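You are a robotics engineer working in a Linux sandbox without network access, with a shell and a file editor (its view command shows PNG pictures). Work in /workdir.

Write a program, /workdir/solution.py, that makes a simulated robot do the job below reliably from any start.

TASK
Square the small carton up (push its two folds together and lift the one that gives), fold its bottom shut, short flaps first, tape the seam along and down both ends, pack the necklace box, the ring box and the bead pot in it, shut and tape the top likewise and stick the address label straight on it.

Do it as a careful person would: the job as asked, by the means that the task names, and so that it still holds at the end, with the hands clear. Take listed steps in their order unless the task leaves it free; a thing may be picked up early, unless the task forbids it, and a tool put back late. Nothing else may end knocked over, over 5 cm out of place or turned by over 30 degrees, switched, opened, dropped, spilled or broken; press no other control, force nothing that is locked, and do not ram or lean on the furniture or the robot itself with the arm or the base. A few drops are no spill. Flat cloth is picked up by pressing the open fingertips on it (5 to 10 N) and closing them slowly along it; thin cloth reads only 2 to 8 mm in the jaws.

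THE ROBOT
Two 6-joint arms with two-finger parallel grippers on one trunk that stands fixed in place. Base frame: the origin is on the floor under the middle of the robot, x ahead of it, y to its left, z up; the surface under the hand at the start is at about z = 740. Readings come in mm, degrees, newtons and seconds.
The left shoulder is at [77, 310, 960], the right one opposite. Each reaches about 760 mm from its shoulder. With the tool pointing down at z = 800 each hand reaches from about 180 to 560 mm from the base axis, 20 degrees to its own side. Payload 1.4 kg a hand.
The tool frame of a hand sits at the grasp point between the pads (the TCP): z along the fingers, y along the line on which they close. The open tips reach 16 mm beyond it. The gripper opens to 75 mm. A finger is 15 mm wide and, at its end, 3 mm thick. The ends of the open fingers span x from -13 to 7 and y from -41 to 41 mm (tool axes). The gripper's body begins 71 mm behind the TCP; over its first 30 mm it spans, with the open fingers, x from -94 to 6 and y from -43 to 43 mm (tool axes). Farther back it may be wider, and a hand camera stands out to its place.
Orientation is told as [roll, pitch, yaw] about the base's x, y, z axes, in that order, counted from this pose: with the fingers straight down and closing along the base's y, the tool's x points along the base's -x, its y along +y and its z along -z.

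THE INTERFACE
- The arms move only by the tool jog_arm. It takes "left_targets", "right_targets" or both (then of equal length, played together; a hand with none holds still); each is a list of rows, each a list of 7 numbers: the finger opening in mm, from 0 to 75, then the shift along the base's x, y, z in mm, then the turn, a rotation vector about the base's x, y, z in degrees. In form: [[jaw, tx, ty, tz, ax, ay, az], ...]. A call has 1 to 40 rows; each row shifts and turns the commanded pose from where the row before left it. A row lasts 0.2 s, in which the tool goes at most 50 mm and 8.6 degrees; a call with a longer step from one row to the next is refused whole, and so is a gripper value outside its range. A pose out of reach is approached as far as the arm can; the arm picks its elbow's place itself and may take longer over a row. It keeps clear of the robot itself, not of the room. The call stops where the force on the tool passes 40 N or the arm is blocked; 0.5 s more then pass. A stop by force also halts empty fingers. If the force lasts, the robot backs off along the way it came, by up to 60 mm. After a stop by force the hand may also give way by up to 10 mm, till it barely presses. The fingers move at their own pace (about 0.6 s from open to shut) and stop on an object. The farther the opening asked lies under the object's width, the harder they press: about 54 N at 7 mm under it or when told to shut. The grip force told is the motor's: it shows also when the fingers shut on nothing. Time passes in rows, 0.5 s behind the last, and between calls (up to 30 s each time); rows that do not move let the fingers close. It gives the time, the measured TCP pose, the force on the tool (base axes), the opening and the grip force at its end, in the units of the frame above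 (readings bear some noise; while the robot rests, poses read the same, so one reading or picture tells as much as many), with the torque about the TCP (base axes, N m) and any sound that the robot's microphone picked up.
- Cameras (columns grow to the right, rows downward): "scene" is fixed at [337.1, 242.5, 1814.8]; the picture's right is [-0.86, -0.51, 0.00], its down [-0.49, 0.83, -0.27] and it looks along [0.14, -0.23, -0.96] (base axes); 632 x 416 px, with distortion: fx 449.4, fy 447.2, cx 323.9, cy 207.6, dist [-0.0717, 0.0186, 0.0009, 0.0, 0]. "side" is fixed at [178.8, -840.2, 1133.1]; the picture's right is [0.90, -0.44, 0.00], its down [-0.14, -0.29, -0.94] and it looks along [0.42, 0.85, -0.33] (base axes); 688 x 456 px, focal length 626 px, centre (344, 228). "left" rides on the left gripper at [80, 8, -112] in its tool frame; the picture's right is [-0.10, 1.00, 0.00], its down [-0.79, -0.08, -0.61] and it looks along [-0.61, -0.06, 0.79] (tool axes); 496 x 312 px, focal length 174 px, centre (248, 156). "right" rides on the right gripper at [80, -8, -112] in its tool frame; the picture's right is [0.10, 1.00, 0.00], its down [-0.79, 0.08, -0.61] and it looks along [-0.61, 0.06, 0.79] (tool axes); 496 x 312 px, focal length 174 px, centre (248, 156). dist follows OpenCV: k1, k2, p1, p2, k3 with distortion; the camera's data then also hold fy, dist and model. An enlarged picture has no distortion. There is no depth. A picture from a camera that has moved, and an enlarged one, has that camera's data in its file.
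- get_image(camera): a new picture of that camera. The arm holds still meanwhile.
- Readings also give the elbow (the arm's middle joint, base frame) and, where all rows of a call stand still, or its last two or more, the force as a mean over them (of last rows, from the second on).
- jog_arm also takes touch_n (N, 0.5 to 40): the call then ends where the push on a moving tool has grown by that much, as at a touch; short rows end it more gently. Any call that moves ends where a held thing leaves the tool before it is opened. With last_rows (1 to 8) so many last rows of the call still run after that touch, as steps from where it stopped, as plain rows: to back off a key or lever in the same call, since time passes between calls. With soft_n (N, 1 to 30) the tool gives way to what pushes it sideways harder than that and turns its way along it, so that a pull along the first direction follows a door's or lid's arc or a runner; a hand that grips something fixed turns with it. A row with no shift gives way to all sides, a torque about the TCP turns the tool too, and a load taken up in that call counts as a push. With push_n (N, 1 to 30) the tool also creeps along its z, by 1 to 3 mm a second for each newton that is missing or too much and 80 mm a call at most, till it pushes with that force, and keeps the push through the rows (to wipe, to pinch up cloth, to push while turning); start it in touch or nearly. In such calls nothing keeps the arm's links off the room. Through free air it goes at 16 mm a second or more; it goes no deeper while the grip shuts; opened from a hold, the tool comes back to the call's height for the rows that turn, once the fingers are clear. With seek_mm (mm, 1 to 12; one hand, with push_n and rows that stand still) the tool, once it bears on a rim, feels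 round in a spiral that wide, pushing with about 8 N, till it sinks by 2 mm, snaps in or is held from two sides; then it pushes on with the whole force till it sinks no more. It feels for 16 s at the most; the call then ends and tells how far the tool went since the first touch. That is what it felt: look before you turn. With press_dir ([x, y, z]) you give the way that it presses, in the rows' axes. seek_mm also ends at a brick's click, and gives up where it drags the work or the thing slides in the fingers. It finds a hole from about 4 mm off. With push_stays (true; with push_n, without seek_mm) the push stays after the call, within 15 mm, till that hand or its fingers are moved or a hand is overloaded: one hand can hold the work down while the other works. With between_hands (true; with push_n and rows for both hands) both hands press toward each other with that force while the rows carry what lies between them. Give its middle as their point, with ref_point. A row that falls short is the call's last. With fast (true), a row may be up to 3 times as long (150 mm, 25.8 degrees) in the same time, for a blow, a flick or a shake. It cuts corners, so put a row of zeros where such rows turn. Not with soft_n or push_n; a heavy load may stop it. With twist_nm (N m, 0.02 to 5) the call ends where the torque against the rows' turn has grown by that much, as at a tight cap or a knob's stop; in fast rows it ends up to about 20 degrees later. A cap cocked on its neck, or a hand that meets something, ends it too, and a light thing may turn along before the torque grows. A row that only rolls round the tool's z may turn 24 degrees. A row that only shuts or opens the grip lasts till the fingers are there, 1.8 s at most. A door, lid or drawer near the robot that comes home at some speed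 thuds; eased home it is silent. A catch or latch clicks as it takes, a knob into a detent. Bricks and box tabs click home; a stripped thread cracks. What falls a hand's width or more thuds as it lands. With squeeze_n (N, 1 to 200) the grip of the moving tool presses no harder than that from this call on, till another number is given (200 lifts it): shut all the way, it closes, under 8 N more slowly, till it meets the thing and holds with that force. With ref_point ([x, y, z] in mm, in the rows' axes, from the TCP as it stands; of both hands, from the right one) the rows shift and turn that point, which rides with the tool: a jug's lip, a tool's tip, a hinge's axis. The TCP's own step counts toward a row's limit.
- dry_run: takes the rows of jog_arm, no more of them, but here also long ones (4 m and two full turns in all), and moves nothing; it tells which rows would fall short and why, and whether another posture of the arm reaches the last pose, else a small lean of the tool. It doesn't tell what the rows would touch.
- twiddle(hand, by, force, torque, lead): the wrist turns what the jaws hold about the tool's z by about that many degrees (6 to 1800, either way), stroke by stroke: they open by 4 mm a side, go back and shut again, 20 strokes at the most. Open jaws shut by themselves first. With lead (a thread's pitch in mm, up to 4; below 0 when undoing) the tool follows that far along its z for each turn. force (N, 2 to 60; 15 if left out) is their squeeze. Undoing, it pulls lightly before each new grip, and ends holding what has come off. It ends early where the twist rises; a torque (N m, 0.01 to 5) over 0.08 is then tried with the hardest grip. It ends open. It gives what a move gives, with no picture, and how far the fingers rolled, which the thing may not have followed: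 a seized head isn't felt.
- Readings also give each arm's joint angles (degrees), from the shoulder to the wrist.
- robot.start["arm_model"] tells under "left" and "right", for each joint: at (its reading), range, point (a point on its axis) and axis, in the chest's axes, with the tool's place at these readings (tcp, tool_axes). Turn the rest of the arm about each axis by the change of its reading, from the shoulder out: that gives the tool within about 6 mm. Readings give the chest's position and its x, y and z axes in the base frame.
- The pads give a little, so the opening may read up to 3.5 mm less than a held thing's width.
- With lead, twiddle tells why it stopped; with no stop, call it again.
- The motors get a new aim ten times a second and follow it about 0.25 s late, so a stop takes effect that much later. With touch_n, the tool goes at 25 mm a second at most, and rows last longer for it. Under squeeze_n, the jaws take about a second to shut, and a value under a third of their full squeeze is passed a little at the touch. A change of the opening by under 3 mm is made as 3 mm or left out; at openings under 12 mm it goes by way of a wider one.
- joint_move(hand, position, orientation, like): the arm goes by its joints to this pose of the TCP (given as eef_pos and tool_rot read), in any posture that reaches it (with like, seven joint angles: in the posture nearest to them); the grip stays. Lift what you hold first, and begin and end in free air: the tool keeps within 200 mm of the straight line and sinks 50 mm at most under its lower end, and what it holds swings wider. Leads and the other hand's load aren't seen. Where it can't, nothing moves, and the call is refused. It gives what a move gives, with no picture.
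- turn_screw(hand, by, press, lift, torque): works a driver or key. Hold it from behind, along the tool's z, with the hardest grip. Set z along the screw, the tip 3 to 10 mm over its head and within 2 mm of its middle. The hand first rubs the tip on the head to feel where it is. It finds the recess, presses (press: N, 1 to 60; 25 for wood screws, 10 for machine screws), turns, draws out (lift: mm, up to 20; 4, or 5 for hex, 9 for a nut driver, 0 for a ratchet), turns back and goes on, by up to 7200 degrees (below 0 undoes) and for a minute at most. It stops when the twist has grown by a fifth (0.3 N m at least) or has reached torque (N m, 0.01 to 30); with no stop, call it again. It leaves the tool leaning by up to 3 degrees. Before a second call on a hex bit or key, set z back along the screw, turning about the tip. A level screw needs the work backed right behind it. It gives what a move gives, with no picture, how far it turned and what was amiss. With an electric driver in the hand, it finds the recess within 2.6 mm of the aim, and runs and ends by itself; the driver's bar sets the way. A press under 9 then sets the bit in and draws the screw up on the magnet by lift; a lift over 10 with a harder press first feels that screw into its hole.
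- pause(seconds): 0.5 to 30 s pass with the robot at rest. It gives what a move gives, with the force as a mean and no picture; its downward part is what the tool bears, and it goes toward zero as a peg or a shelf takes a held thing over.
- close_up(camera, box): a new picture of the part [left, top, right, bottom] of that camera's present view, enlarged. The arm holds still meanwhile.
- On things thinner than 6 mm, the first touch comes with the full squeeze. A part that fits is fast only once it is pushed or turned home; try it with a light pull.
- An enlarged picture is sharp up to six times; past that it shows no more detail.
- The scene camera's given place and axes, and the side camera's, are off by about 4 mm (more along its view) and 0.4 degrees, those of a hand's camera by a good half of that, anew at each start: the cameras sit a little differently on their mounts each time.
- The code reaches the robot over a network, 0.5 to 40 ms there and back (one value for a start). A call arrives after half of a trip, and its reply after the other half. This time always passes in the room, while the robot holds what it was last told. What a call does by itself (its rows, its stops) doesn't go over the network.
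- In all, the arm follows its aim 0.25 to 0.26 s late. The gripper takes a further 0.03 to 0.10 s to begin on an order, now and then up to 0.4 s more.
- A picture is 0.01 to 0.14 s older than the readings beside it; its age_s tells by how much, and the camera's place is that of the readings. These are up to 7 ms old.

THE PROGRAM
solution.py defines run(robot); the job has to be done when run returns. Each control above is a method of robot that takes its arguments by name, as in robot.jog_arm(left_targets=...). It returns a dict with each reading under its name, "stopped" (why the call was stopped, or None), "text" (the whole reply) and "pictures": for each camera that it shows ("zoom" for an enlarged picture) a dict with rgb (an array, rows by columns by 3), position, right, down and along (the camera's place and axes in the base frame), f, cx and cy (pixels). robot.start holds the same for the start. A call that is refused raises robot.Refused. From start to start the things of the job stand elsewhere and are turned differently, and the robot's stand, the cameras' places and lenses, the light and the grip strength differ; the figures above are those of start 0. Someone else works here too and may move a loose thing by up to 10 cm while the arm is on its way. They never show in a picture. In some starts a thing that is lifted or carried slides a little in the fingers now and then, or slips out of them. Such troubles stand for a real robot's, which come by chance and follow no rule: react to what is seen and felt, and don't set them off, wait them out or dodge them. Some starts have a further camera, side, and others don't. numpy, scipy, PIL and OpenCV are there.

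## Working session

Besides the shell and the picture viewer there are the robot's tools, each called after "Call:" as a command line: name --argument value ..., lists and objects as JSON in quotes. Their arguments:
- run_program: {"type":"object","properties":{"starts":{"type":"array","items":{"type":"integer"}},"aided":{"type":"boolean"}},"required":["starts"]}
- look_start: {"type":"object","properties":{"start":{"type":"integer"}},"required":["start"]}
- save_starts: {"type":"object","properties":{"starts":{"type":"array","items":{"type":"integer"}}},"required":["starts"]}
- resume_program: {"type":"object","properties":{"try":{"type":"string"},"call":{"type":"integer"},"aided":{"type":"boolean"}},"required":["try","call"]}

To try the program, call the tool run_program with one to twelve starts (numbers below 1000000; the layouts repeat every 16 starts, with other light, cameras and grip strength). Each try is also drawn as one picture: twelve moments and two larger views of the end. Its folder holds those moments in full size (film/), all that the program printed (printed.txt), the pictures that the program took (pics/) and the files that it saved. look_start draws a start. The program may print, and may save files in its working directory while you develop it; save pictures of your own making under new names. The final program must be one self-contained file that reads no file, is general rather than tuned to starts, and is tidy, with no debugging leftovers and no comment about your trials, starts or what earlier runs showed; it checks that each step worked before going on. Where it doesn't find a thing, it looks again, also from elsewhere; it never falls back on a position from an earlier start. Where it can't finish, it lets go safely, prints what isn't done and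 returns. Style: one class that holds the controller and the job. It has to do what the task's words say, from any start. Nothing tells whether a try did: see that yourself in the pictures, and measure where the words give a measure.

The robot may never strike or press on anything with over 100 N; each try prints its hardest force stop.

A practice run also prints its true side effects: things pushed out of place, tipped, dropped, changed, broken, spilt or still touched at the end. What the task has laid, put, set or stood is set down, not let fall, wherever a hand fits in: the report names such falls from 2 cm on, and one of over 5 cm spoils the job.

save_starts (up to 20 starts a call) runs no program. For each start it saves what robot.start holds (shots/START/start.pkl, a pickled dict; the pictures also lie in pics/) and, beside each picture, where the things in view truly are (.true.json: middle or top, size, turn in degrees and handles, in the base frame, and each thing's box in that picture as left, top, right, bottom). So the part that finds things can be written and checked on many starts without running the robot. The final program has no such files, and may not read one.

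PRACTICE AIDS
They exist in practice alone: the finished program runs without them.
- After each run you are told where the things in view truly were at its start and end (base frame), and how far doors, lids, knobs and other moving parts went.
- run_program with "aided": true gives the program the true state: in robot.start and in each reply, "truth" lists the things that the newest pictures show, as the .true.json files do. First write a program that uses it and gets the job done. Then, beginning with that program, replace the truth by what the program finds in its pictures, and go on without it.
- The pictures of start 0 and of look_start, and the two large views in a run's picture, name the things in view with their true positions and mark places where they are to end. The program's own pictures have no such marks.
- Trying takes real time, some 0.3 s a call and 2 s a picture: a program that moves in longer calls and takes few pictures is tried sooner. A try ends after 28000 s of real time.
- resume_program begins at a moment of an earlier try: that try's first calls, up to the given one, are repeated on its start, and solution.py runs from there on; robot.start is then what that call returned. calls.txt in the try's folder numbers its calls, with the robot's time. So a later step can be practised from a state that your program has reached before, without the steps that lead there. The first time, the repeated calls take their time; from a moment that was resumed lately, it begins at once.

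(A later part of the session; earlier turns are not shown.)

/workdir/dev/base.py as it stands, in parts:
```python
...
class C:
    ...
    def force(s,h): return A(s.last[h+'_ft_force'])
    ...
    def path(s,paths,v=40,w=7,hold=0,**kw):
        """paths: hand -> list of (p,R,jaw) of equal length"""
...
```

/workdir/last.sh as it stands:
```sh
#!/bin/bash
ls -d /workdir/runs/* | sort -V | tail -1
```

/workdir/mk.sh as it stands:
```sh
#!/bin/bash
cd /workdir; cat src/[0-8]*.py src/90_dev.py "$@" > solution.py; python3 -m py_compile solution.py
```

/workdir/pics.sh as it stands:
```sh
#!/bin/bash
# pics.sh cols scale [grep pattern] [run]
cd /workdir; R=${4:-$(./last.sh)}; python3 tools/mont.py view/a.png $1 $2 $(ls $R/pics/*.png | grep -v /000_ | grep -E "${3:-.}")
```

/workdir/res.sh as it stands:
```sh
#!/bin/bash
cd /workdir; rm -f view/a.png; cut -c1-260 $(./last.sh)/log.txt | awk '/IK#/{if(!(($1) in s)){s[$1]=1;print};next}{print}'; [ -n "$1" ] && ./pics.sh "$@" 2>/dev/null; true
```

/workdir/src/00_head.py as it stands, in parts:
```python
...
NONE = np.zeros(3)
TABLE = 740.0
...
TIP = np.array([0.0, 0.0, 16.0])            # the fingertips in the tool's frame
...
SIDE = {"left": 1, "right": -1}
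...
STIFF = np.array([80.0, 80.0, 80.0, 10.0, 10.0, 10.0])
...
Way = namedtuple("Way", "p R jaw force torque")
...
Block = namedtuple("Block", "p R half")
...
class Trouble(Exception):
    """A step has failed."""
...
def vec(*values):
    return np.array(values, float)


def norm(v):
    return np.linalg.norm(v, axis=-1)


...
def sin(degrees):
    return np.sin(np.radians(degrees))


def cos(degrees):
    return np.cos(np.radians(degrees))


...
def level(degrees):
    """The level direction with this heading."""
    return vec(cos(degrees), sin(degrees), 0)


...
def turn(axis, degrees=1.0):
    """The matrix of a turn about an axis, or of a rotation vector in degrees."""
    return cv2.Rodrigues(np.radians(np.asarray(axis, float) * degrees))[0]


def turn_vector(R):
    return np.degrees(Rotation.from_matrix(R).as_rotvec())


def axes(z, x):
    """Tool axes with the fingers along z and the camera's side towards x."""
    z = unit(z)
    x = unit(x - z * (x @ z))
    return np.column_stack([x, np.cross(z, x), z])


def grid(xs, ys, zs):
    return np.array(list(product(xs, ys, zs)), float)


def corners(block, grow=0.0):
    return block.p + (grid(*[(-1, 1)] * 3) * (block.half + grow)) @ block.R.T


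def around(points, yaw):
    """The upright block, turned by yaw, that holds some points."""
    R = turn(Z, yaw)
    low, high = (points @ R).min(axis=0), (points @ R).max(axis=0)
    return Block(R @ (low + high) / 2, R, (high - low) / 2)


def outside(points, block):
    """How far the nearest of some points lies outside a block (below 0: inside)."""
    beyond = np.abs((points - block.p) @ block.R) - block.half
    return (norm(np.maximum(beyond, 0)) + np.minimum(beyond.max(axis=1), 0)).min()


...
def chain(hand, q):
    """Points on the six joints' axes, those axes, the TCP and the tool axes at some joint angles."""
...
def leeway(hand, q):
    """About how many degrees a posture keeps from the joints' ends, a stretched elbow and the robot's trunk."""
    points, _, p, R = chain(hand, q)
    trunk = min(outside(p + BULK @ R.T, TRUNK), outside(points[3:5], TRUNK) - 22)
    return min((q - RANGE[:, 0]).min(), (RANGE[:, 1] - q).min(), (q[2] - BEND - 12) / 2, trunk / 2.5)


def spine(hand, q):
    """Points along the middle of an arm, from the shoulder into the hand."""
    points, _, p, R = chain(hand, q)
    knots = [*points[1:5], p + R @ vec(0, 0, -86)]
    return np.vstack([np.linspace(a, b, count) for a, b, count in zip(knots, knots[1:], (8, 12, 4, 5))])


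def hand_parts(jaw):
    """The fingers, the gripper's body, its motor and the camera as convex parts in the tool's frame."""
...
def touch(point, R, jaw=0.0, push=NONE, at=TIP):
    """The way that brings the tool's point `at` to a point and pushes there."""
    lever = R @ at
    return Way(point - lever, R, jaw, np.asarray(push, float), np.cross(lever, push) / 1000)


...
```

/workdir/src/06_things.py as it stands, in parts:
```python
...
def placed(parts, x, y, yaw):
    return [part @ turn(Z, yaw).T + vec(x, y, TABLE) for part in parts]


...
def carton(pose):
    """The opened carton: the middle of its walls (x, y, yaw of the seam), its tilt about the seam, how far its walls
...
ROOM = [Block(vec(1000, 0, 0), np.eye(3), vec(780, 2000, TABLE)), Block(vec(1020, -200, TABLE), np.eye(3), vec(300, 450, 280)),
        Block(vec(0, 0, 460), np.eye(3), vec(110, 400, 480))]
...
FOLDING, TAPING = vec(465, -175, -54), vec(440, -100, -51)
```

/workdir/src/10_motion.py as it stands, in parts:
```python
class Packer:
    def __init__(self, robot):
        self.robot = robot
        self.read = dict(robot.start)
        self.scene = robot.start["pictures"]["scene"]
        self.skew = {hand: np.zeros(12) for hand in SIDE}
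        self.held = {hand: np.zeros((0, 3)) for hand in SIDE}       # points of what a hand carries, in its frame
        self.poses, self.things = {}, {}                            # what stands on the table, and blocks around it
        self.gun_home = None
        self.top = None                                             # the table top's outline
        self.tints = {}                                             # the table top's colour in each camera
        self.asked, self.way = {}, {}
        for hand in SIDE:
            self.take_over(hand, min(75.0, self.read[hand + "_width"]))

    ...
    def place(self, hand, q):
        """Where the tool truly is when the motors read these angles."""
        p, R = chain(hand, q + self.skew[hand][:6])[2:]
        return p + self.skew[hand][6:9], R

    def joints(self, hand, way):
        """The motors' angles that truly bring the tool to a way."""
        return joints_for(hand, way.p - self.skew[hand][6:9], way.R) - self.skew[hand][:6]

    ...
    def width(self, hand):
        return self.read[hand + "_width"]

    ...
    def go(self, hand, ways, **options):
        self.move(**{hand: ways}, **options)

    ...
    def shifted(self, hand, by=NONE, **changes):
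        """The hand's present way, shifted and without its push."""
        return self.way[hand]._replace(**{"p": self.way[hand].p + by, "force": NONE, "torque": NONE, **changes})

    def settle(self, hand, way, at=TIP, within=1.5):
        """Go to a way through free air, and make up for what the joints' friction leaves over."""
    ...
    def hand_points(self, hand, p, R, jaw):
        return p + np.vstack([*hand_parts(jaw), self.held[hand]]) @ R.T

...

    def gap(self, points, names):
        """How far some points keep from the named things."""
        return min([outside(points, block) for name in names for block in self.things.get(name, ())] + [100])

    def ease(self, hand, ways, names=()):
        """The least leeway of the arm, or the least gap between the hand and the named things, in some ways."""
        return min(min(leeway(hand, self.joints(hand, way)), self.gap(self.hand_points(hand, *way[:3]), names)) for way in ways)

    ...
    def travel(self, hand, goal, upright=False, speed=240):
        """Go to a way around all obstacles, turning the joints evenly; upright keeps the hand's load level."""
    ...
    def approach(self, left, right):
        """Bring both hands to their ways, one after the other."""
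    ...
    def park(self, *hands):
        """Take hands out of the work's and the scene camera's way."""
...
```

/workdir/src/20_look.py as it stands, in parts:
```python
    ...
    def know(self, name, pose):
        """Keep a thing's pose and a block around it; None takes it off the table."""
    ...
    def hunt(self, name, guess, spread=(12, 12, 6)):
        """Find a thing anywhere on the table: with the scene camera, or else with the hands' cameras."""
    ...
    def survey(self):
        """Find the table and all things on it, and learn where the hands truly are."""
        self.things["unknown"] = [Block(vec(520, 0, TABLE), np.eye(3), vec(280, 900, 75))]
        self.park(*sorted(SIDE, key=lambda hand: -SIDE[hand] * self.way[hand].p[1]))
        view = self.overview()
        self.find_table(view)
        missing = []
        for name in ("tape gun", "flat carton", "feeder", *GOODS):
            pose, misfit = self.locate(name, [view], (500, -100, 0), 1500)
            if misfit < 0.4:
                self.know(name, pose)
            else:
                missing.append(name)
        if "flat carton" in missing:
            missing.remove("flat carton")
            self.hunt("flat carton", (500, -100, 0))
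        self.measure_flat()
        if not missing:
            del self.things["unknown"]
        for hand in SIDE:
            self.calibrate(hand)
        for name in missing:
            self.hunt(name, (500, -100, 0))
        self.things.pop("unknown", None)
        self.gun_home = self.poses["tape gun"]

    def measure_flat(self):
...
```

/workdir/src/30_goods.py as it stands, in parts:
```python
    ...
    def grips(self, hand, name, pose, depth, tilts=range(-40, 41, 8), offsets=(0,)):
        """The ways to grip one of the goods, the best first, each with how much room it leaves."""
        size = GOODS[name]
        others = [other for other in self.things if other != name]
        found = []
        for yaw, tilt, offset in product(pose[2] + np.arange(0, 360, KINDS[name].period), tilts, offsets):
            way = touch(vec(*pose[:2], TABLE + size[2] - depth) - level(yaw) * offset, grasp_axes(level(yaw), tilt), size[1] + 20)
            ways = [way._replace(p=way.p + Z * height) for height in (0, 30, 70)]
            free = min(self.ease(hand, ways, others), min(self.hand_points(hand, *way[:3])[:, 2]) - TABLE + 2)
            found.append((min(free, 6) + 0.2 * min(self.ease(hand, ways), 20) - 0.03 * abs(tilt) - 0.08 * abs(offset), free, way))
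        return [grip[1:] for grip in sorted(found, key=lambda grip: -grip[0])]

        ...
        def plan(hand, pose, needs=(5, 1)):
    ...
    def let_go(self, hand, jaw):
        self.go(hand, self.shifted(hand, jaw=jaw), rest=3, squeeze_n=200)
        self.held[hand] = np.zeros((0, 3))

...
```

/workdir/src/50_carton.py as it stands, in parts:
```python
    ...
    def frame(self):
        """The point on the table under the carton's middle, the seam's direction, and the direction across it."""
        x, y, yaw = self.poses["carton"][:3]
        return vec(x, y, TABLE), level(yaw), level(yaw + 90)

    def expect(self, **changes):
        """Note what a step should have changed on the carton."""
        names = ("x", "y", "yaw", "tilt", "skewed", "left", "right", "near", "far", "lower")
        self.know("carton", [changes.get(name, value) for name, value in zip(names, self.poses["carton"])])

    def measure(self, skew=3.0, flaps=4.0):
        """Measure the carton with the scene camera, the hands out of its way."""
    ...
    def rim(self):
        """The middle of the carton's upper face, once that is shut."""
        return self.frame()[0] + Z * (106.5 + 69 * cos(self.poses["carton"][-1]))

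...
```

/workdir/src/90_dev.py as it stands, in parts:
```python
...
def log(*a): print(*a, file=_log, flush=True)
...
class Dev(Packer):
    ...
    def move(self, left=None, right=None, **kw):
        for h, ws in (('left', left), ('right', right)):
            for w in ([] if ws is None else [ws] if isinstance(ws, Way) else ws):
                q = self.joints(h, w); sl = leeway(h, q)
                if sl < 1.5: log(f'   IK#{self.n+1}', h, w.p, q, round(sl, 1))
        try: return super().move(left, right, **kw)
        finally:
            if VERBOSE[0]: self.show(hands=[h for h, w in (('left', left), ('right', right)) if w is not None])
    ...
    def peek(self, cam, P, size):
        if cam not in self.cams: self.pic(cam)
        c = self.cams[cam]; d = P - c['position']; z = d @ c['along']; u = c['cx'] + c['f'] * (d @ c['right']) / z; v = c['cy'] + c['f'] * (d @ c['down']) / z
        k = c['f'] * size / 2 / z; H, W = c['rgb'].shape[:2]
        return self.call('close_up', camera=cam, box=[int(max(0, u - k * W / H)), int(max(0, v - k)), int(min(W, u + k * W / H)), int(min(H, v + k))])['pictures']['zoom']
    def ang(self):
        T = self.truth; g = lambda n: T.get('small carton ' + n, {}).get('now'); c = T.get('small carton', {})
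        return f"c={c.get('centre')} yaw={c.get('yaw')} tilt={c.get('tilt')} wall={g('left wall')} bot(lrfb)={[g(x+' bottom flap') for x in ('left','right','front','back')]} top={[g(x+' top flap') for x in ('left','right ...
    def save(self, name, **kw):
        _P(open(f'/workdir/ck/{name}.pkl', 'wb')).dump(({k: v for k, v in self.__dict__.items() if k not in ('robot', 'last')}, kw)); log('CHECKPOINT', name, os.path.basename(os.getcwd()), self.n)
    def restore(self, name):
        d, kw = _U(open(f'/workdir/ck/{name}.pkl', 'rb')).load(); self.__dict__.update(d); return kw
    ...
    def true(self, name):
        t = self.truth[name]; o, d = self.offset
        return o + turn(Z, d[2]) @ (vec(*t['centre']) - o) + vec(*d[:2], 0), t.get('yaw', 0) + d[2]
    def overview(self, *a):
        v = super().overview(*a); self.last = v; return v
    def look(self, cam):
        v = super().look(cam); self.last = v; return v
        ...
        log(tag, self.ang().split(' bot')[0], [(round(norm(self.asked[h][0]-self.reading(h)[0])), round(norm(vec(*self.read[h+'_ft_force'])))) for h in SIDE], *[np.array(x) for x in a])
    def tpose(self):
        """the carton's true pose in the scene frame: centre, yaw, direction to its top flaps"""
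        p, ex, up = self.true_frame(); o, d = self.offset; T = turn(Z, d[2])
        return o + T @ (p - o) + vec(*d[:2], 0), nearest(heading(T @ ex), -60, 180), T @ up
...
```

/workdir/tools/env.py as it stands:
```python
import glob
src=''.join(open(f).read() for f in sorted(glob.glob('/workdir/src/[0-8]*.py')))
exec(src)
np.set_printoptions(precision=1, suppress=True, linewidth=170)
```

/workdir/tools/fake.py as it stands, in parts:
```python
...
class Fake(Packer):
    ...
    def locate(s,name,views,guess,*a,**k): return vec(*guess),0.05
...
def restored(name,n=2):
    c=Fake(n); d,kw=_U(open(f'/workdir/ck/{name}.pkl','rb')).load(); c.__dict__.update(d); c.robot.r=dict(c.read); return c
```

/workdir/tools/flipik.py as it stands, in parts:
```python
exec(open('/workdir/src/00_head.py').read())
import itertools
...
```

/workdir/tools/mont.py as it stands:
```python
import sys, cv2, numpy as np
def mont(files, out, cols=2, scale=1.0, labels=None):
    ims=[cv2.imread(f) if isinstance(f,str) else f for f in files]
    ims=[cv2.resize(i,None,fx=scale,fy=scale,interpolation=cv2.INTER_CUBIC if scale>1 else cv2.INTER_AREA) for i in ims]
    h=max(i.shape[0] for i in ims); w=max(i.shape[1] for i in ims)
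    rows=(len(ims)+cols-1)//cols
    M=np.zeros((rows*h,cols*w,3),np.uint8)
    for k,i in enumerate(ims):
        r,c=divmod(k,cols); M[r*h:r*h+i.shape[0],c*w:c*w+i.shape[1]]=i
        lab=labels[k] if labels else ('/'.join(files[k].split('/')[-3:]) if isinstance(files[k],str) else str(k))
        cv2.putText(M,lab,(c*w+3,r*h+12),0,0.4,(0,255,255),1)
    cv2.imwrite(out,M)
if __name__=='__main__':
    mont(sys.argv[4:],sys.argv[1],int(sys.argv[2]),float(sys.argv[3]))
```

```bash
cd /workdir; cat >> src/50_carton.py <<'EOF'
    def chuck(self, path):
        """Ways for two fingertips to press on the carton's ends, where a line through it meets them.

        The path gives that line's middle and yaw; the result is a function of those, a gap to the ends and a force."""
        def ways(hand, R, point, yaw, gap=0.0, force=0.0):
            inward, R = level(yaw) * SIDE[hand], turn(Z, yaw) @ R
            return touch(point - inward * (103.5 + gap), R, 0, inward * force, max(TIPS, key=lambda at: inward @ R @ at))

        tools, body = {}, np.vstack(hand_parts(0))
        for hand, side in SIDE.items():
            def merit(R):
                poses = [ways(hand, R, point + Z * up, yaw, gap) for point, yaw in path for up, gap in ((0, 0), (50, 22))]
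                gap = min(outside(self.hand_points(hand, *way[:3]), ROOM[0]) for way in poses[::2])
                return min(self.ease(hand, poses, self.others("carton")), gap - 8, 9) + 3 * side * R[0, 2] + R[2, 0]

            options = [axes(level(90 - 90 * side + swing) * cos(pitch) - Z * sin(pitch), Z) @ turn(Z, roll)
                       for swing, pitch, roll in product(range(-60, 61, 15), (15, 25, 35, 50), range(0, 360, 30))]
            options = [R for R in options if (side * (body[body[:, 2] < -10] - TIP) @ R[0]).max() < -12]
            tools[hand] = max(options, key=merit)
        return lambda *where: [ways(hand, R, *where) for hand, R in tools.items()]

    def carry(self, path, force):
        """Press on both ends of the carton and take it along a path, as given to chuck."""
        ways = self.chuck(path)
        (first, yaw), (last, end) = path[0], path[-1]
        self.approach(*ways(first + Z * 50, yaw, 22))
        self.move(*zip(ways(first, yaw, 22), ways(first, yaw, 8)), speed=100)
        self.move(*ways(first, yaw, 0, force), speed=30, rest=1)
        self.move(*zip(*[ways(point, yaw, 0, force) for point, yaw in path]), speed=50, rest=1)
        self.move(*zip(ways(last, end), ways(last, end, 22), ways(last + Z * 50, end, 22)), speed=70)

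    def slide(self, goal):
        """Slide the standing carton to a place."""
        start = self.poses["carton"][:3]
        height = self.rim()[2] - 42
        self.carry([(vec(*pose[:2], height + 1), pose[2]) for pose in np.linspace(start, goal, 5)], 5)
        self.expect(x=goal[0], y=goal[1], yaw=goal[2])

EOF
cat > src/60_tape.py <<'EOF'
    # ---------------------------------------------------------------- the tape gun
    # Its frame lies in the roller: x forward, y along the roller, z up as it is used. A grip is the tool's pose in it.

    @staticmethod
    def gun_frame(pose, up=0.0):
        """The frame of the gun that lies on its side."""
        Q = turn(Z, pose[2])
        return vec(*pose[:2], TABLE + 29 + up) + Q @ vec(142, -52, 0), np.column_stack([Q[:, 0], -Z, Q[:, 1]])

    @staticmethod
    def gun_grip(slant, side):
        """A grip across the handle, with the camera on the roll's side (1) or away from it (-1)."""
        return vec(-192, 9, 30), axes(vec(sin(slant), cos(slant), 0), side * X)

    @staticmethod
    def gun_way(grip, roller, G, push=NONE, weight=4.7, jaw=0.0):
        """The way that brings the gun's frame to a pose, bears its weight and pushes with the roller."""
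        p = roller + G @ grip[0]
        torque = np.cross(roller - p, push) + np.cross(roller + G @ vec(-130, 0, 45) - p, weight * Z)
        return Way(p, G @ grip[1], jaw, push + weight * Z, torque / 1000)

    def gun_ease(self, grip, *poses):
        return self.ease("right", [self.gun_way(grip, *self.gun_frame(pose, up), jaw=55) for pose in poses for up in (0, 70)],
                         self.others("tape gun"))

    def lift_gun(self, plan):
        """Grip the gun where it is seen and lift it; plan(pose) gives the grip."""
        for _ in range(5):
            before = self.poses["tape gun"]
            self.travel("right", self.gun_way(plan(before), *self.gun_frame(before, 80), weight=0, jaw=75))
            pose, misfit = self.locate("tape gun", [self.look("right")], before, 130, turns=30)
            if misfit > 0.3:
                self.park("right")
                self.hunt("tape gun", before)
                continue
            self.know("tape gun", pose)
            if norm(pose - before) > 15:
                continue
            way = self.gun_way(plan(pose), *self.gun_frame(pose), weight=0, jaw=55)
            self.go("right", way._replace(p=way.p + self.settle("right", way._replace(p=way.p + Z * 35))), speed=80, rest=1)
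            self.go("right", self.shifted("right", jaw=0), rest=4)
            if abs(self.width("right") - 22) < 4:
                (roller, G), (p, R) = self.gun_frame(pose), self.pose("right")
                self.grip = (p - roller) @ G, G.T @ R
                self.held["right"] = (np.vstack([corners(block) for block in self.things["tape gun"]]) - p) @ R
                self.know("tape gun", None)
                self.go("right", self.gun_way(self.grip, *self.gun_frame(pose, 30)), speed=60)
                return pose
            self.let_go("right", 55)
            self.go("right", self.shifted("right", Z * 80))
        raise Trouble("the tape gun can't be gripped")

    def lay_gun(self, pose):
        self.travel("right", self.gun_way(self.grip, *self.gun_frame(pose, 30)))
        self.go("right", self.gun_way(self.grip, *self.gun_frame(pose, 10)), speed=60)
        self.go("right", self.gun_way(self.grip, *self.gun_frame(pose), weight=1), speed=25, rest=1)
        self.let_go("right", 55)
        self.know("tape gun", pose)
        self.go("right", self.shifted("right", Z * 80))

    def turn_gun(self, goal):
        """Lay the gun down in another pose; goal(pose) gives it."""
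        self.lay_gun(goal(self.lift_gun(lambda pose: max(
            (self.gun_grip(slant, -1) for slant in range(10, 41, 5)), key=lambda grip: min(self.gun_ease(grip, pose, goal(pose)), 7)))))

    def take_gun(self):
        """Take the gun up as it is held for taping; if the wrist can't turn that far, turn the gun first."""
        grip = self.gun_grip(15, 1)

        def handy(pose):
            self.gun_home = pose if self.gun_home is None else self.gun_home
            changes = sorted(grid((0, -25, -50), (0, 25, -25), range(-60, 61, 5)), key=norm)
            goals = [vec(*(pose[:2] + 50 * (level(pose[2] + change[2]) - level(pose[2]))[:2] + change[:2]), pose[2] + change[2]) for change in changes]
            return max(goals, key=lambda goal: min(self.gun_ease(grip, goal), 9))

        if self.gun_ease(grip, self.poses["tape gun"]) < 3:
            self.turn_gun(handy)
        return self.lift_gun(lambda _: grip)

    def tape_seam(self):
        """Lay the tape up the right end, along the seam and down the left end, while the left hand holds the carton."""
        middle, seam, across = self.rim(), *self.frame()[1:]

        def gun(along, up, pitch, push=0.0, down=0.0):
            G = np.column_stack([seam * cos(pitch) - Z * sin(pitch), across, seam * sin(pitch) + Z * cos(pitch)])
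            return self.gun_way(self.grip, middle + seam * along + Z * up, G, seam * push - Z * down)

        def roller():
            p, R = self.pose("right")
            return (p - R @ self.grip[1].T @ self.grip[0] - middle) @ np.column_stack([seam, across, Z])

        def hold(up, jaw, down=0.0, brace=0.0):
            return touch(middle + seam * 10 + Z * up, axes(seam * sin(37) - Z * cos(37), -seam), jaw, seam * brace - Z * down)

        def beside(up, down=0.0, brace=0.0):
            R = turn(seam, -42) @ turn(across, -37) @ turn(Z, 12) @ axes(-Z, -seam)
            return touch(middle - seam * 30 + across * 52 + Z * up, R, 0, seam * brace - Z * down)

        note = lambda tag, cam=False: self.note_tape(tag, roller(), cam)
        self.approach(hold(70, 75), gun(155, -55, 88)); note('near', 1)
        self.go("left", [hold(40, 75), hold(20, 75, 6), hold(12, 50, 8), hold(0, 40, 15)], speed=50, rest=2)
        self.go("right", gun(122, -55, 88), speed=60, rest=1); note('6')
        self.go("right", gun(115.5, -55, 88), speed=25, rest=1); note('0')
        self.move(hold(0, 40, 15, 2), gun(115.5, -55, 88, -5), speed=60, rest=1); note('press', 1)
        self.go("right", gun(115.5, -15, 88, -5, -2), speed=40, rest=1); note('up')
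        for up, push in ((-8, 4), (-2, 3), *((up, 2.5) for up in range(4, 29, 4))):
            self.move(hold(0, 40, 15, 0.4 * push), gun(115.5, up, 88, -push, -2), speed=40, rest=1); note(up)
            if roller()[0] < 105:
                break
        self.move(hold(0, 40, 15, 1), [gun(98, 12, 88, -2, 7), gun(62, 12, 88, -2, 8)], speed=40, rest=1); note('top', 1)
        self.go("left", [hold(0, 40), hold(30, 40), beside(30)], speed=100)
        self.go("left", [beside(5), beside(0, 14)], speed=40, rest=1); note('beside', 1)
        self.go("right", [gun(0, 12, 70, -2, 9), gun(-55, 12, 50, -2, 9), gun(-70, 12, 36, -1.5, 7)], speed=40, rest=1); note('mid', 1)
        for along in range(-78, -140, -5):
            self.go("right", gun(along, 12, 36, -1.5, 6 if roller()[0] > -92 else 4.5), speed=40, rest=1); note(along)
            if roller()[2] < 4:
                break
        self.go("right", gun(-115.5, -16, 36, 1.5, 1.5), speed=40, rest=1); note('in')
        self.move(beside(0, 14, -2.5), gun(-115.5, -18, 36, 6.5, 1.5), speed=40, rest=1); note('push')
        self.go("right", gun(-115.5, -55, 36, 6.5, 1.5), speed=40, rest=1); note('down', 1)
        self.go("right", [gun(-115.5, -55, pitch, 5, 1.5) for pitch in (45, 55)], speed=40, rest=1); note('cut')
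        self.move(beside(0, 14), [gun(-115.5, -55, 55), gun(-145, -55, 55)], speed=40, rest=1); note('off', 1)
        self.go("left", [beside(0), beside(40)], speed=100)
        self.expect(left=90, right=90, near=90, far=90)
        self.park("left")

EOF
python3 - <<'EOF'
s=open('src/00_head.py').read()
s=s.replace("LENS = ","TIPS = np.array(list(product((-8, 7), (-3, 3), (16,))), float)     # their corners, when they are shut\nLENS = ")
open('src/00_head.py','w').write(s)
s=open('src/10_motion.py').read()
s=s.replace("        self.gun_home = None\n","        self.gun_home = self.grip = None                            # where the tape gun lay, and how it is held\n")
s=s.replace("    def gap(self, points, names):","    def others(self, name):\n        return [other for other in self.things if other != name]\n\n    def gap(self, points, names):")
open('src/10_motion.py','w').write(s)
s=open('src/20_look.py').read()
s=s.replace('''        self.gun_home = self.poses["tape gun"]\n''','')
open('src/20_look.py','w').write(s)
s=open('src/30_goods.py').read()
s=s.replace("others = [other for other in self.things if other != name]","others = self.others(name)").replace("[other for other in self.things if other != name]","self.others(name)")
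open('src/30_goods.py','w').write(s)
s=open('src/90_dev.py').read()
s=s.replace("    def tpose(self):",'''    def note_tape(self, tag, r, cam):
        F = -vec(*self.read['right_ft_force']) - 4.7 * Z; _, ex, f = self.frame(); a = ''
        if cam: self.peek('side' if 'side' in self.cams else 'scene', self.rim() + ex * r[0] * .6, 330); a = self.ang(); a = a[:a.index(' tilt')] + a[a.index(' bot'):] ; a = a[:a.index(' top')] if self.poses['carton'][-1] < 45 else a
        log(f'#{self.n}', tag, r, 'F', vec(F @ ex, F @ f, F[2]), a)
    def tpose(self):''')
open('src/90_dev.py','w').write(s)
EOF
cat > /tmp/t.py <<'EOF'
exec(open('/workdir/tools/fake.py').read())
Fake.note_tape=lambda *a:None
c=restored('long30'); c.gun_home=None
def T(f,*a):
    c.least=99; t=time.process_time(); k=c.robot.n; r=f(*a); print(f.__name__,c.robot.n-k,round(c.least,1),round(time.process_time()-t,1)); return r
T(c.slide,TAPING); T(c.park,'left','right'); c.robot.thick=22; p=T(c.take_gun); print(p,c.gun_home); T(c.tape_seam); T(c.lay_gun,p)
EOF
python3 /tmp/t.py | awk '/IK/{k++; if(k<4)print; next}{k=0;print}'
```

```text
   IK right [ 542.7 -275.   927.9] [-15.1  66.   40.1  88.5  36.6  74.5] -0.5
slide 6 -0.5 3.1
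park 2 22.7 0.4
take_gun 17 14.1 4.7
[ 432.2 -600.7   24.2] [ 436.4 -617.6    4.2]
tape_seam 33 11.2 0.7
lay_gun 6 14.3 2.0
```

```bash
cd /workdir; python3 - <<'EOF'
s=open('src/50_carton.py').read()
s=s.replace('''                poses = [ways(hand, R, point + Z * up, yaw, gap) for point, yaw in path for up, gap in ((0, 0), (50, 22))]
                gap = min(outside(self.hand_points(hand, *way[:3]), ROOM[0]) for way in poses[::2])
''','''                poses = [ways(hand, R, point, yaw, 26) for point, yaw in path[::2]]
                gap = min(outside(self.hand_points(hand, *way[:3]), ROOM[0]) for way in poses)
''').replace("product(range(-60, 61, 15), (15, 25, 35, 50), range(0, 360, 30))","product(range(-60, 61, 12), (15, 25, 35, 50), range(0, 360, 30))")
s=s.replace('''        self.approach(*ways(first + Z * 50, yaw, 22))
        self.move(*zip(ways(first, yaw, 22), ways(first, yaw, 8)), speed=100)
''','''        self.approach(*ways(first, yaw, 26))
        self.move(*ways(first, yaw, 8), speed=80)
''').replace("ways(last, end, 22), ways(last + Z * 50, end, 22))","ways(last, end, 26))").replace("self.rim()[2] - 42","self.rim()[2] - 55")
open('src/50_carton.py','w').write(s)
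EOF
python3 /tmp/t.py | awk '/IK/{k++; if(k<4)print; next}{k=0;print}'
cat > dev/e40.py <<'EOF'
def main(c,n):
    c.restore('long'+n); c.gun_home=None
    c.slide(TAPING); c.measure(2,10); c.save('placed'+n)
    v=c.overview(vec(*c.poses['tape gun'][:2],769),330); pickle.dump(tuple(v),open('gun_scene.pkl','wb')); log('gun',c.poses['tape gun'],c.true('red tape gun'),c.truth['red tape gun'])
    p=c.take_gun(); log('grip',c.grip[0],turn_vector(c.grip[1]@c.gun_grip(15,1)[1].T),c.width('right'),p,c.gun_home)
    v=c.look('right'); pickle.dump((tuple(v),c.pose('right'),c.grip),open('gun_hand.pkl','wb')); log(c.true('red tape gun'),c.truth['red tape gun'])
    c.save('gun'+n,p=p)
    c.tape_seam(); c.lay_gun(p); c.measure(2,10); c.save('taped'+n)
EOF
./mk.sh dev/e40.py
```

```text
slide 6 8.9 3.3
park 2 21.2 1.8
take_gun 17 14.1 4.2
[ 432.2 -600.7   24.2] [ 436.4 -617.6    4.2]
tape_seam 33 11.2 0.7
lay_gun 6 14.3 2.0
```

Call:
resume_program --try "086_start30" --call 146 --aided true

```text
start 30: the program ran to its end; ended at 505 s after 81 calls; force stops 0; side effects: none; picture: runs/087_start30/film.png
truly, at the start (base frame, mm): small carton middle [424.0, -192.0, 742.0], turned -79.0 degrees; necklace box middle [420.0, 10.0, 753.0], turned -94.0 degrees; small carton inside top [380.0, -200.0, 813.0], turned -79.0 degrees; ring box middle [277.0, -38.0, 758.0], turned -146.0 degrees; bead pot middle [398.0, 134.0, 767.0], turned 72.0 degrees; address label middle [538.0, 30.0, 815.0], turned -90.0 degrees; small carton front bottom flap middle [339.0, -208.0, 742.0], turned to 0.0 degrees (shut 90.0, open 0.0); small carton left bottom flap middle [337.0, -178.0, 748.0], turned to 0.0 degrees (shut 90.0, open 0.0); small carton back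 bottom flap middle [365.0, -345.0, 751.0], turned to 0.0 degrees (shut 90.0, open 0.0); small carton right bottom flap middle [375.0, -374.0, 744.0], turned to -0.0 degrees (shut 90.0, open 0.0); small carton left wall middle [418.0, -162.0, 748.0], turned to 2.0 degrees (shut 90.0, open 0.0); small carton back wall middle [450.0, -329.0, 751.0], turned to 178.0 degrees (shut 90.0, open 0.0); small carton right wall middle [456.0, -359.0, 744.0], turned to 2.0 degrees (shut 90.0, open 0.0); small carton left top flap middle [499.0, -147.0, 748.0], turned to 0.0 degrees (shut 90.0, open 0.0); small carton front top flap middle [509.0, -176.0, 742.0], turned to 0.0 degrees (shut 90.0, open 0.0); small carton back top flap middle [535.0, -313.0, 751.0], turned to 0.0 degrees (shut 90.0, open 0.0)
truly, at the end (base frame, mm): small carton middle [391.0, -147.0, 861.0], turned -50.0 degrees; necklace box middle [468.0, 181.0, 753.0], turned -49.0 degrees; small carton inside top [446.0, -100.0, 906.0], turned -50.0 degrees; ring box middle [309.0, 106.0, 758.0], turned -148.0 degrees; bead pot middle [398.0, 134.0, 767.0], turned 72.0 degrees; address label middle [538.0, 30.0, 815.0], turned -90.0 degrees; red tape gun middle [454.0, -614.0, 769.0], turned 20.0 degrees
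truly, parts that move: small carton front bottom flap turns from 90 (shut) to 0 (open) degrees: 0 at the start, -0.2 to 90.4 on the way, 90.3 at the end; small carton left bottom flap turns from 90 (shut) to 0 (open) degrees: 0 at the start, 0 to 132 on the way, 90 at the end; small carton back bottom flap turns from 90 (shut) to 0 (open) degrees: 0 at the start, -21.4 to 90.3 on the way, 90.3 at the end; small carton right bottom flap turns from 90 (shut) to 0 (open) degrees: -0 at the start, -0 to 138.6 on the way, 90 at the end; small carton left wall turns from 90 (shut) to 0 (open) degrees: 2 at the start, 2 to 92.6 on the way, 89.3 at the end; small carton back wall turns from 90 (shut) to 0 (open) degrees: 178 at the start, 87.4 to 178 on the way, 90.7 at the end; small carton right wall turns from 90 (shut) to 0 (open) degrees: 2 at the start, 2 to 92.6 on the way, 89.3 at the end; small carton left top flap turns from 90 (shut) to 0 (open) degrees: 0 at the start, 0 to 1.4 on the way, 1.3 at the end
solution.py:1346: UserWarning: Optimal rotation is not uniquely or poorly defined for the given sets of vectors.
  a, b = np.array(a, float), np.array(b, float); R = Rotation.align_vectors(b - b.mean(0), a - a.mean(0))[0].as_matrix()
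```

```bash
cd /workdir; ./res.sh 4 0.5
```

```text
#155 m07 seen [ 440.4 -105.9  -50.1    0.    -2.    88.6  100.6   43.9   37.6    0. ] | true [385.1 -80.2 861.2] -0.5 [ 0.  0. -1.] wall=88.9 bot(lrfb)=[86.9, 86.5, 40.8, 35.9] top=[1.4, -0.0, 0.3, 0.8]
CHECKPOINT placed30 087_start30 155
gun [ 436.4 -617.6    4.2] (array([ 438.3, -619.4,  769. ]), np.float64(4.489781061673227)) {'name': 'red tape gun', 'centre': [448.0, -613.0, 769.0], 'size': [307.0, 125.0, 58.0], 'yaw': 5.0, 'tilt': 0, 'foot_top_z': [740.0, 798.0], 'handles': [[357.0, -638.0
grip [-191.8    8.6   28.8] [-0.5  0.   0.1] 21.7 [ 433.8 -609.6   20.1] [ 436.4 -617.6    4.2]
(array([ 439.4, -610.4,  797. ]), np.float64(19.489781061673227)) {'name': 'red tape gun', 'centre': [449.0, -604.0, 797.0], 'size': [307.0, 125.0, 58.0], 'yaw': 20.0, 'tilt': 0, 'foot_top_z': [767.0, 826.0], 'handles': [[367.0, -653.0, 797.0]], 'n': 177}
CHECKPOINT gun30 087_start30 177
#180 near [155.8   2.1 -54.6] F [-1.2 -1.4  0.1] c=[390.0, -146.0, 861.0] yaw=-50.0 bot(lrfb)=[86.9, 86.5, 40.8, 35.9]
#182 6 [125.7   3.2 -54.2] F [-1.4 -1.5 -1.3] 
#183 0 [120.8   3.7 -52.3] F [-0.3 -0.2 -0.9] 
#185 press [114.2   2.  -53.5] F [-4.1 -0.4  0.1] c=[390.0, -147.0, 861.0] yaw=-50.0 bot(lrfb)=[90.0, 90.0, 90.3, 90.3]
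   !#186 heard: rip
#186 up [114.1   6.7  -7.1] F [-3.5 -0.  -0.5] 
#187 -8 [115.    7.9   2.8] F [-2.3  0.2 -0.5] 
   !#188 heard: rip
#188 -2 [107.7  11.8  14.1] F [-1.7  0.4 -0.6] 
#189 4 [96.4  9.7 19.8] F [-1.6  0.   0. ] 
   !#190 heard: rip, rip
#191 top [49.6  2.1 16.4] F [-1.2 -0.  -9.9] c=[390.0, -147.0, 861.0] yaw=-50.0 bot(lrfb)=[90.0, 90.0, 90.3, 90.3]
#194 beside [49.   2.1 16.3] F [-0.7 -0.4 -9.3] c=[390.0, -147.0, 861.0] yaw=-50.0 bot(lrfb)=[90.0, 90.0, 90.3, 90.3]
   !#195 heard: rip, rip, rip, rip, rip
#197 mid [-79.6   8.6  15.4] F [-0.7  0.2 -8.4] c=[390.0, -147.0, 861.0] yaw=-50.0 bot(lrfb)=[90.0, 90.0, 90.3, 90.3]
#198 -78 [-85.5   7.2  15.5] F [-1.2  0.9 -7.7] 
#199 -83 [-89.3   7.2  15.5] F [-1.5  0.2 -6.6] 
   !#200 heard: rip
#200 -88 [-94.5   7.6  15.7] F [-1.3  1.2 -6.5] 
#201 -93 [-98.1   6.8  15.9] F [-0.1  0.3 -6.5] 
#202 -98 [-105.6    8.    16. ] F [-1.  -0.4 -4.2] 
   !#203 the left forearm leant on something, up to 4 N
#203 -103 [-106.8    4.9   15.9] F [-2.7  2.1 -3.9] 
   !#204 the left forearm leant on something, up to 6 N
#204 -108 [-107.5    1.4   15.9] F [-3.7  2.6 -4.2] 
   !#205 the left forearm leant on something, up to 8 N
#205 -113 [-108.6   -2.8   16.1] F [-3.9  3.4 -4. ] 
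   !#206 the left forearm leant on something, up to 9 N
#206 -118 [-108.8   -6.7   15.7] F [-5.9  3.2 -4.9] 
   !#207 the left forearm leant on something, up to 10 N
#207 -123 [-109.3   -9.4   15.9] F [-6.8  3.5 -4.7] 
   !#208 the left forearm leant on something, up to 10 N
#208 -128 [-109.8  -12.2   16.2] F [-7.6  3.8 -4.2] 
   !#209 the left forearm leant on something, up to 11 N
#209 -133 [-110.4  -14.7   16.4] F [-8.7  3.  -3.8] 
   !#210 the left forearm leant on something, up to 12 N
#210 -138 [-111.1  -17.3   16.6] F [-8.3  2.1 -5.2] 
   !#211 the left forearm leant on something, up to 9 N
#211 in [-112.9    7.1   10.7] F [ 3.3  0.2 -6.1] 
#212 push [-106.7    5.5   13.2] F [ 6.5 -0.7 -6.9] 
#214 down [-108.2   14.7   10.4] F [  9.5   0.6 -14.9] c=[391.0, -146.0, 861.0] yaw=-50.0 bot(lrfb)=[90.0, 90.0, 90.3, 90.3]
   !#215 the left forearm leant on something, up to 9 N
   !#215 heard: snap
#215 cut [-113.3   24.8  -18.8] F [ 4.2 -0.9 -7. ] 
#217 off [-143.     3.8  -51.5] F [-0.8  1.3 -0.8] c=[391.0, -147.0, 861.0] yaw=-50.0 bot(lrfb)=[90.0, 90.0, 90.3, 90.3]
#227 m02 seen [ 442.3 -107.7  -50.1    0.    -0.6   90.    90.    90.    90.     0. ] | true [0. 0. 0.] 0 [0. 0. 0.] wall=89.3 bot(lrfb)=[90.0, 90.0, 90.3, 90.3] top=[1.3, -0.0, 0.6, 1.5]
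CHECKPOINT taped30 087_start30 227
```

```bash
cd /workdir; R=runs/087_start30; ls $R/pics/*.png | xargs -n1 basename | tr '\n' ' '; python3 tools/mont.py view/a.png 3 0.7 $(ls $R/pics/*zoom.png | tail -8) $R/film/$(ls $R/film | tail -4 | head -1)
```

```text
182_zoom.png 193_zoom.png 194_zoom.png 196_right.png 210_right.png 216_right.png 220_zoom.png 225_zoom.png 231_zoom.png 235_zoom.png 238_zoom.png 256_zoom.png 259_zoom.png 270_zoom.png 
```

View /workdir/view/a.png

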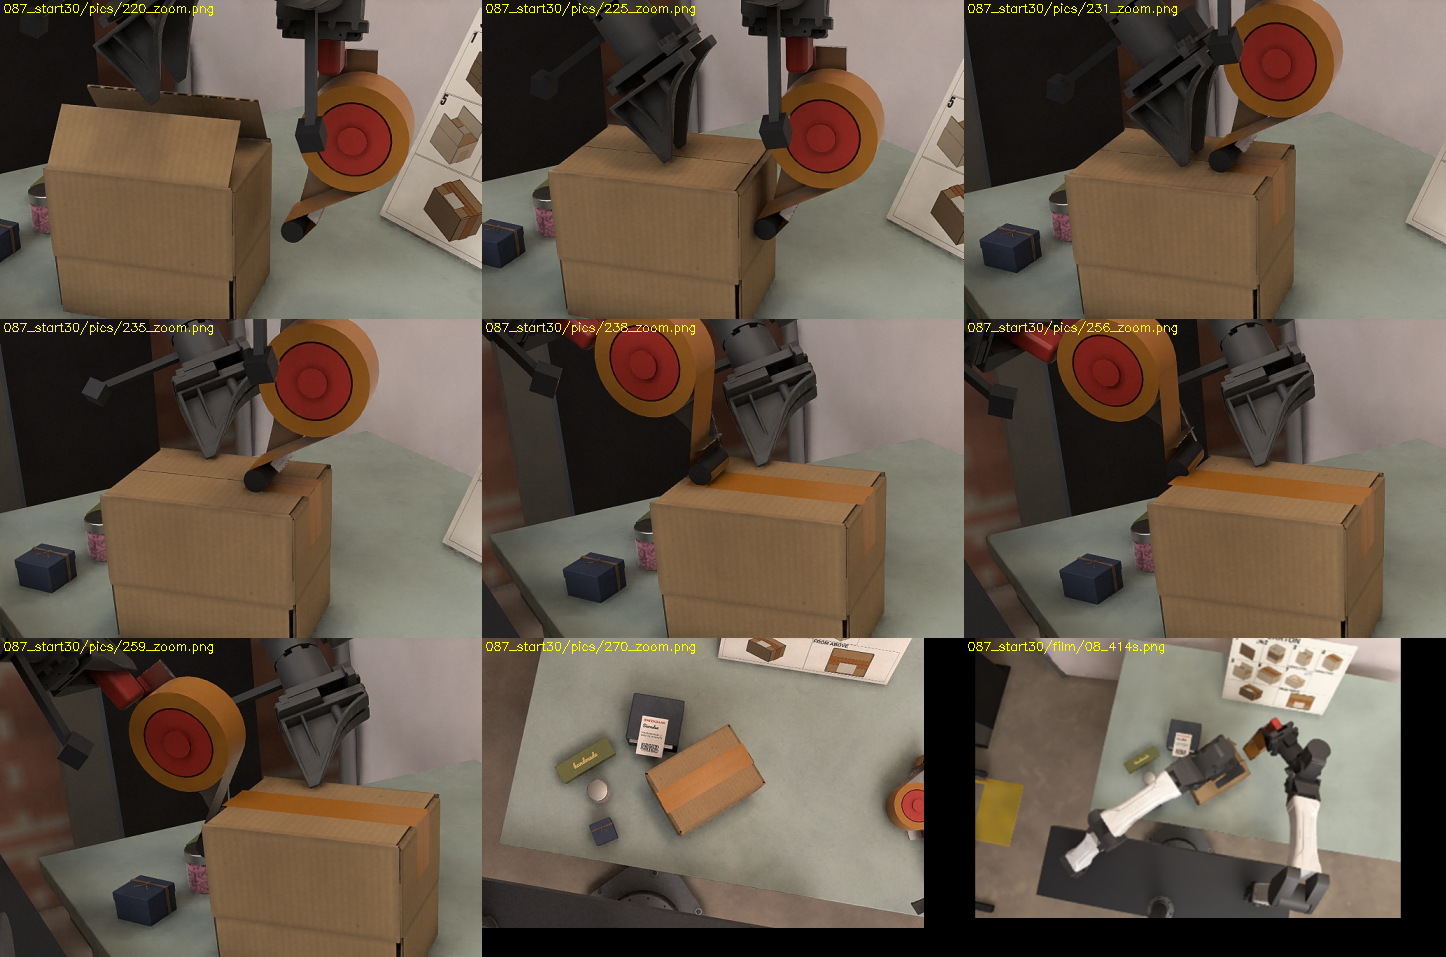

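```bash
cd /workdir; cat > /tmp/t.py <<'EOF'
exec(open('/workdir/tools/fake.py').read())
c=restored('gun30'); middle,seam,across=c.rim(),*c.frame()[1:]
def gun(along, up, pitch, push=0.0, down=0.0):
    G = np.column_stack([seam * cos(pitch) - Z * sin(pitch), across, seam * sin(pitch) + Z * cos(pitch)])
    return c.gun_way(c.grip, middle + seam * along + Z * up, G, seam * push - Z * down),G
R = turn(seam, -42) @ turn(across, -37) @ turn(Z, 12) @ axes(-Z, -seam); L=touch(middle - seam * 30 + across * 52, R, 0,-14*Z)
q=c.joints('left',L); print(q); P=chain('left',q)[0]+c.skew['left'][6:9]; F=np.column_stack([seam,across,Z]); print((P-middle)@F)
S=spine('left',q)+c.skew['left'][6:9]
for al,up,e in ((-80,15,36),(-106,16,36),(-115,-16,36),(-115,-55,36),(-115,-55,55)):
    w,G=gun(al,up,e); H=middle+seam*al+Z*up+np.array([(x,0,30) for x in range(-293,-160,10)])@G.T; d=norm(H[:,None]-S); i,j=np.unravel_index(d.argmin(),d.shape)
    RS=spine('right',c.joints('right',w)); hp=w.p+np.vstack(hand_parts(22))@w.R.T
    print(al,up,e,'handle',round(d.min()),i,j,(H[i]-middle)@F,(S[j]-middle)@F,'arms',round(norm(RS[:,None]-S).min()),'hand',round(norm(hp[:,None]-S).min()))
EOF
python3 /tmp/t.py; grep -h "leant" runs/087_start30/*.txt | head -3; cat runs/087_start30/calls.txt | sed -n '200,204p' | cut -c1-300
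```

```text
[25.1 45.5 67.6 36.  41.3 16.7]
[[-552.2  -32.7   43.3]
 [-534.1  -24.3   43.3]
 [-363.5   55.1  228.4]
 [-137.8  160.1  187.5]
 [-103.4  176.1  124. ]
 [-103.4  176.1  124. ]]
-80 15 36 handle 78 0 10 [-299.4   -0.   211.5] [-322.4   74.2  221. ] arms 170 hand 86
-106 16 36 handle 68 0 9 [-325.4   -0.   212.5] [-343.    64.6  224.7] arms 161 hand 70
-115 -16 36 handle 72 0 6 [-334.4   -0.   180.5] [-387.8   43.7  202. ] arms 172 hand 72
-115 -55 36 handle 91 0 5 [-334.4   -0.   141.5] [-412.2   32.4  175.5] arms 185 hand 89
-115 -55 55 handle 96 0 11 [-258.5    0.   202.2] [-301.9   83.7  217.3] arms 188 hand 100
   !#203 the left forearm leant on something, up to 4 N
   !#204 the left forearm leant on something, up to 6 N
   !#205 the left forearm leant on something, up to 8 N
200 452.7 s jog_arm
201 454.0 s jog_arm
202 454.9 s jog_arm
203 455.9 s jog_arm
204 456.8 s jog_arm
```

```bash
cd /workdir; cat > tools/tapeik5.py <<'EOF'
exec(open('/workdir/tools/fake.py').read())
from scipy.optimize import minimize
import sys
c=Fake(14); feeders=[Fake(n) for n in (11,14)]; FB=[k.things['feeder'][0] for k in feeders]+[around(placed([grid((-45,45),(-30,30),(0,75))],*vec(*k.label)+(0,0,90))[0],k.label[2]+90) for k in feeders]
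HP=np.vstack(hand_parts(22))
GUN=[((-30,0,15),(43,29,30)),((-101,0,56),(52,26,52)),((-228,0,30),(66,14,14))]
HANDLE=np.array([(x,0,30) for x in range(-293,-160,16)],float)
def full(h,w):
    q=c.joints(h,w); P,H,p,_=chain(h,q); qc=q+np.degrees((np.cross(H,p-P)@w.force/1000+H@w.torque)/STIFF)
    return min(leeway(h,q),leeway(h,qc)),norm(chain(h,qc)[2]-p),spine(h,q),spine(h,qc)
def margins(v,z):
    x,y,yaw,tilt,al,t2,lean,spin,slant,E=v; middle=vec(x,y,z); seam=level(yaw); across=level(yaw+90); grip=c.gun_grip(slant,1)
    def gun(along, up, pitch, push=0.0, down=0.0):
        G = np.column_stack([seam * cos(pitch) - Z * sin(pitch), across, seam * sin(pitch) + Z * cos(pitch)]); r=middle + seam * along + Z * up
        return c.gun_way(grip, r, G, seam * push - Z * down),r,G
    GP=[gun(*k) for k in ((150,-55,88),(115,-55,88,-5),(115,5,88,-3),(55,12,88,-2,8),(0,12,70,-2,9),(-55,12,50,-2,9),(-108,12,E,-1.5,6),(-115,-16,E,6),(-115,-55,E,6),(-115,-55,55,5),(-145,-55,55))]
    RF=[full('right',k[0]) for k in GP]; m={'R':min(k[0] for k in RF)/8}
    def clear(w,ks):
        pts=w.p+np.vstack(hand_parts(w.jaw))@w.R.T
        return min(outside(pts,Block(r+G@vec(*p),G,vec(*h))) for _,r,G in ks for p,h in GUN)
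    gap=lambda a,b:norm(a[:,None]-b).min()
    W=[touch(middle+seam*10+Z*h,axes(seam*sin(tilt)-Z*cos(tilt),-seam),40,seam*H-Z*V) for h,V,H in ((70,0,0),(0,15,2))]; F=[full('left',w) for w in W]
    m['Hs']=min(k[0] for k in F)/8; m['Hlag']=(135-F[1][1])/20; m['Hgap']=(min(gap(F[1][3],k[3]) for k in RF[:4])-148)/20; m['Hcl']=clear(W[1],GP[:4])/10
    R=turn(seam,-lean)@turn(across,-t2)@turn(Z,spin)@axes(-Z,-seam); w=touch(middle+seam*al+across*52,R,0,-Z*14-seam*2.5); s,lag,S,SC=full('left',w)
    m['Ss']=min(s,full('left',touch(middle+seam*al+across*52+Z*30,R))[0])/8; m['Slag']=(135-lag)/20; m['Scl']=clear(w,GP[3:])/14
    m['Sgap']=(min(min(gap(SC,k[3]),gap(S,k[2])) for k in RF[3:])-148)/20
    m['Sarm']=(min(min(gap(S[:-5],r+HANDLE@G.T),gap(S[:-5],k.p+HP@k.R.T)) for k,r,G in GP[3:])-70)/22
    pts=np.vstack(placed([grid(np.linspace(-104,104,9),(-74,74),(40,))],x,y,yaw)); m['feed']=min(outside(pts,b) for b in FB)/16
    return m
if __name__=='__main__':
  z=int(sys.argv[1]); sc=np.array([20,20,5,5,20,8,8,20,10.,4])
  def cost(u):
    v=u*sc; m=np.array(list(margins(v,z).values())); return np.log(np.exp(-4*m).sum())/4+max(0,abs(v[4])-45)*.05+max(0,v[6]-46)*.1+max(0,abs(v[9]-36)-float(sys.argv[2]))*.2
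  v0=vec(440,-100,-48,37,-30,37,42,12,15,36); print({k:round(float(v),2) for k,v in margins(vec(440,-100,-51,37,-30,37,42,12,15,36),z).items()})
  for _ in range(2): v0=minimize(cost,v0/sc,method='Nelder-Mead',options=dict(maxfev=700,initial_simplex=v0/sc+np.vstack([np.zeros(10),np.eye(10)]))).x*sc
  print(z,v0,{k:round(float(v),2) for k,v in margins(v0,z).items()})
EOF
(python3 tools/tapeik5.py 915 0 & python3 tools/tapeik5.py 847 0; wait)
```

```text
{'R': 3.46, 'Hs': 1.33, 'Hlag': 1.84, 'Hgap': 1.62, 'Hcl': 0.65, 'Ss': 2.19, 'Slag': 2.24, 'Scl': 1.39, 'Sgap': 0.28, 'Sarm': -0.38, 'feed': 1.87}
915 [367.5 -64.  -36.4  43.2 -20.9  28.9  45.    5.5  15.8  36. ] {'R': 3.26, 'Hs': 2.27, 'Hlag': 1.89, 'Hgap': 2.93, 'Hcl': 1.89, 'Ss': 4.51, 'Slag': 2.7, 'Scl': 1.64, 'Sgap': 3.7, 'Sarm': 2.92, 'feed': 2.61}
{'R': 0.73, 'Hs': 2.53, 'Hlag': 1.7, 'Hgap': 1.98, 'Hcl': 0.65, 'Ss': 2.83, 'Slag': 2.08, 'Scl': 1.39, 'Sgap': 1.0, 'Sarm': 0.36, 'feed': 1.87}
847 [ 469.4 -111.7  -37.6   40.4  -30.7   25.9   39.5  -23.1   23.8   36. ] {'R': 1.15, 'Hs': 2.13, 'Hlag': 1.13, 'Hgap': 2.91, 'Hcl': 1.32, 'Ss': 2.16, 'Slag': 1.89, 'Scl': 1.63, 'Sgap': 2.3, 'Sarm': 2.11, 'feed': 1.45}
```

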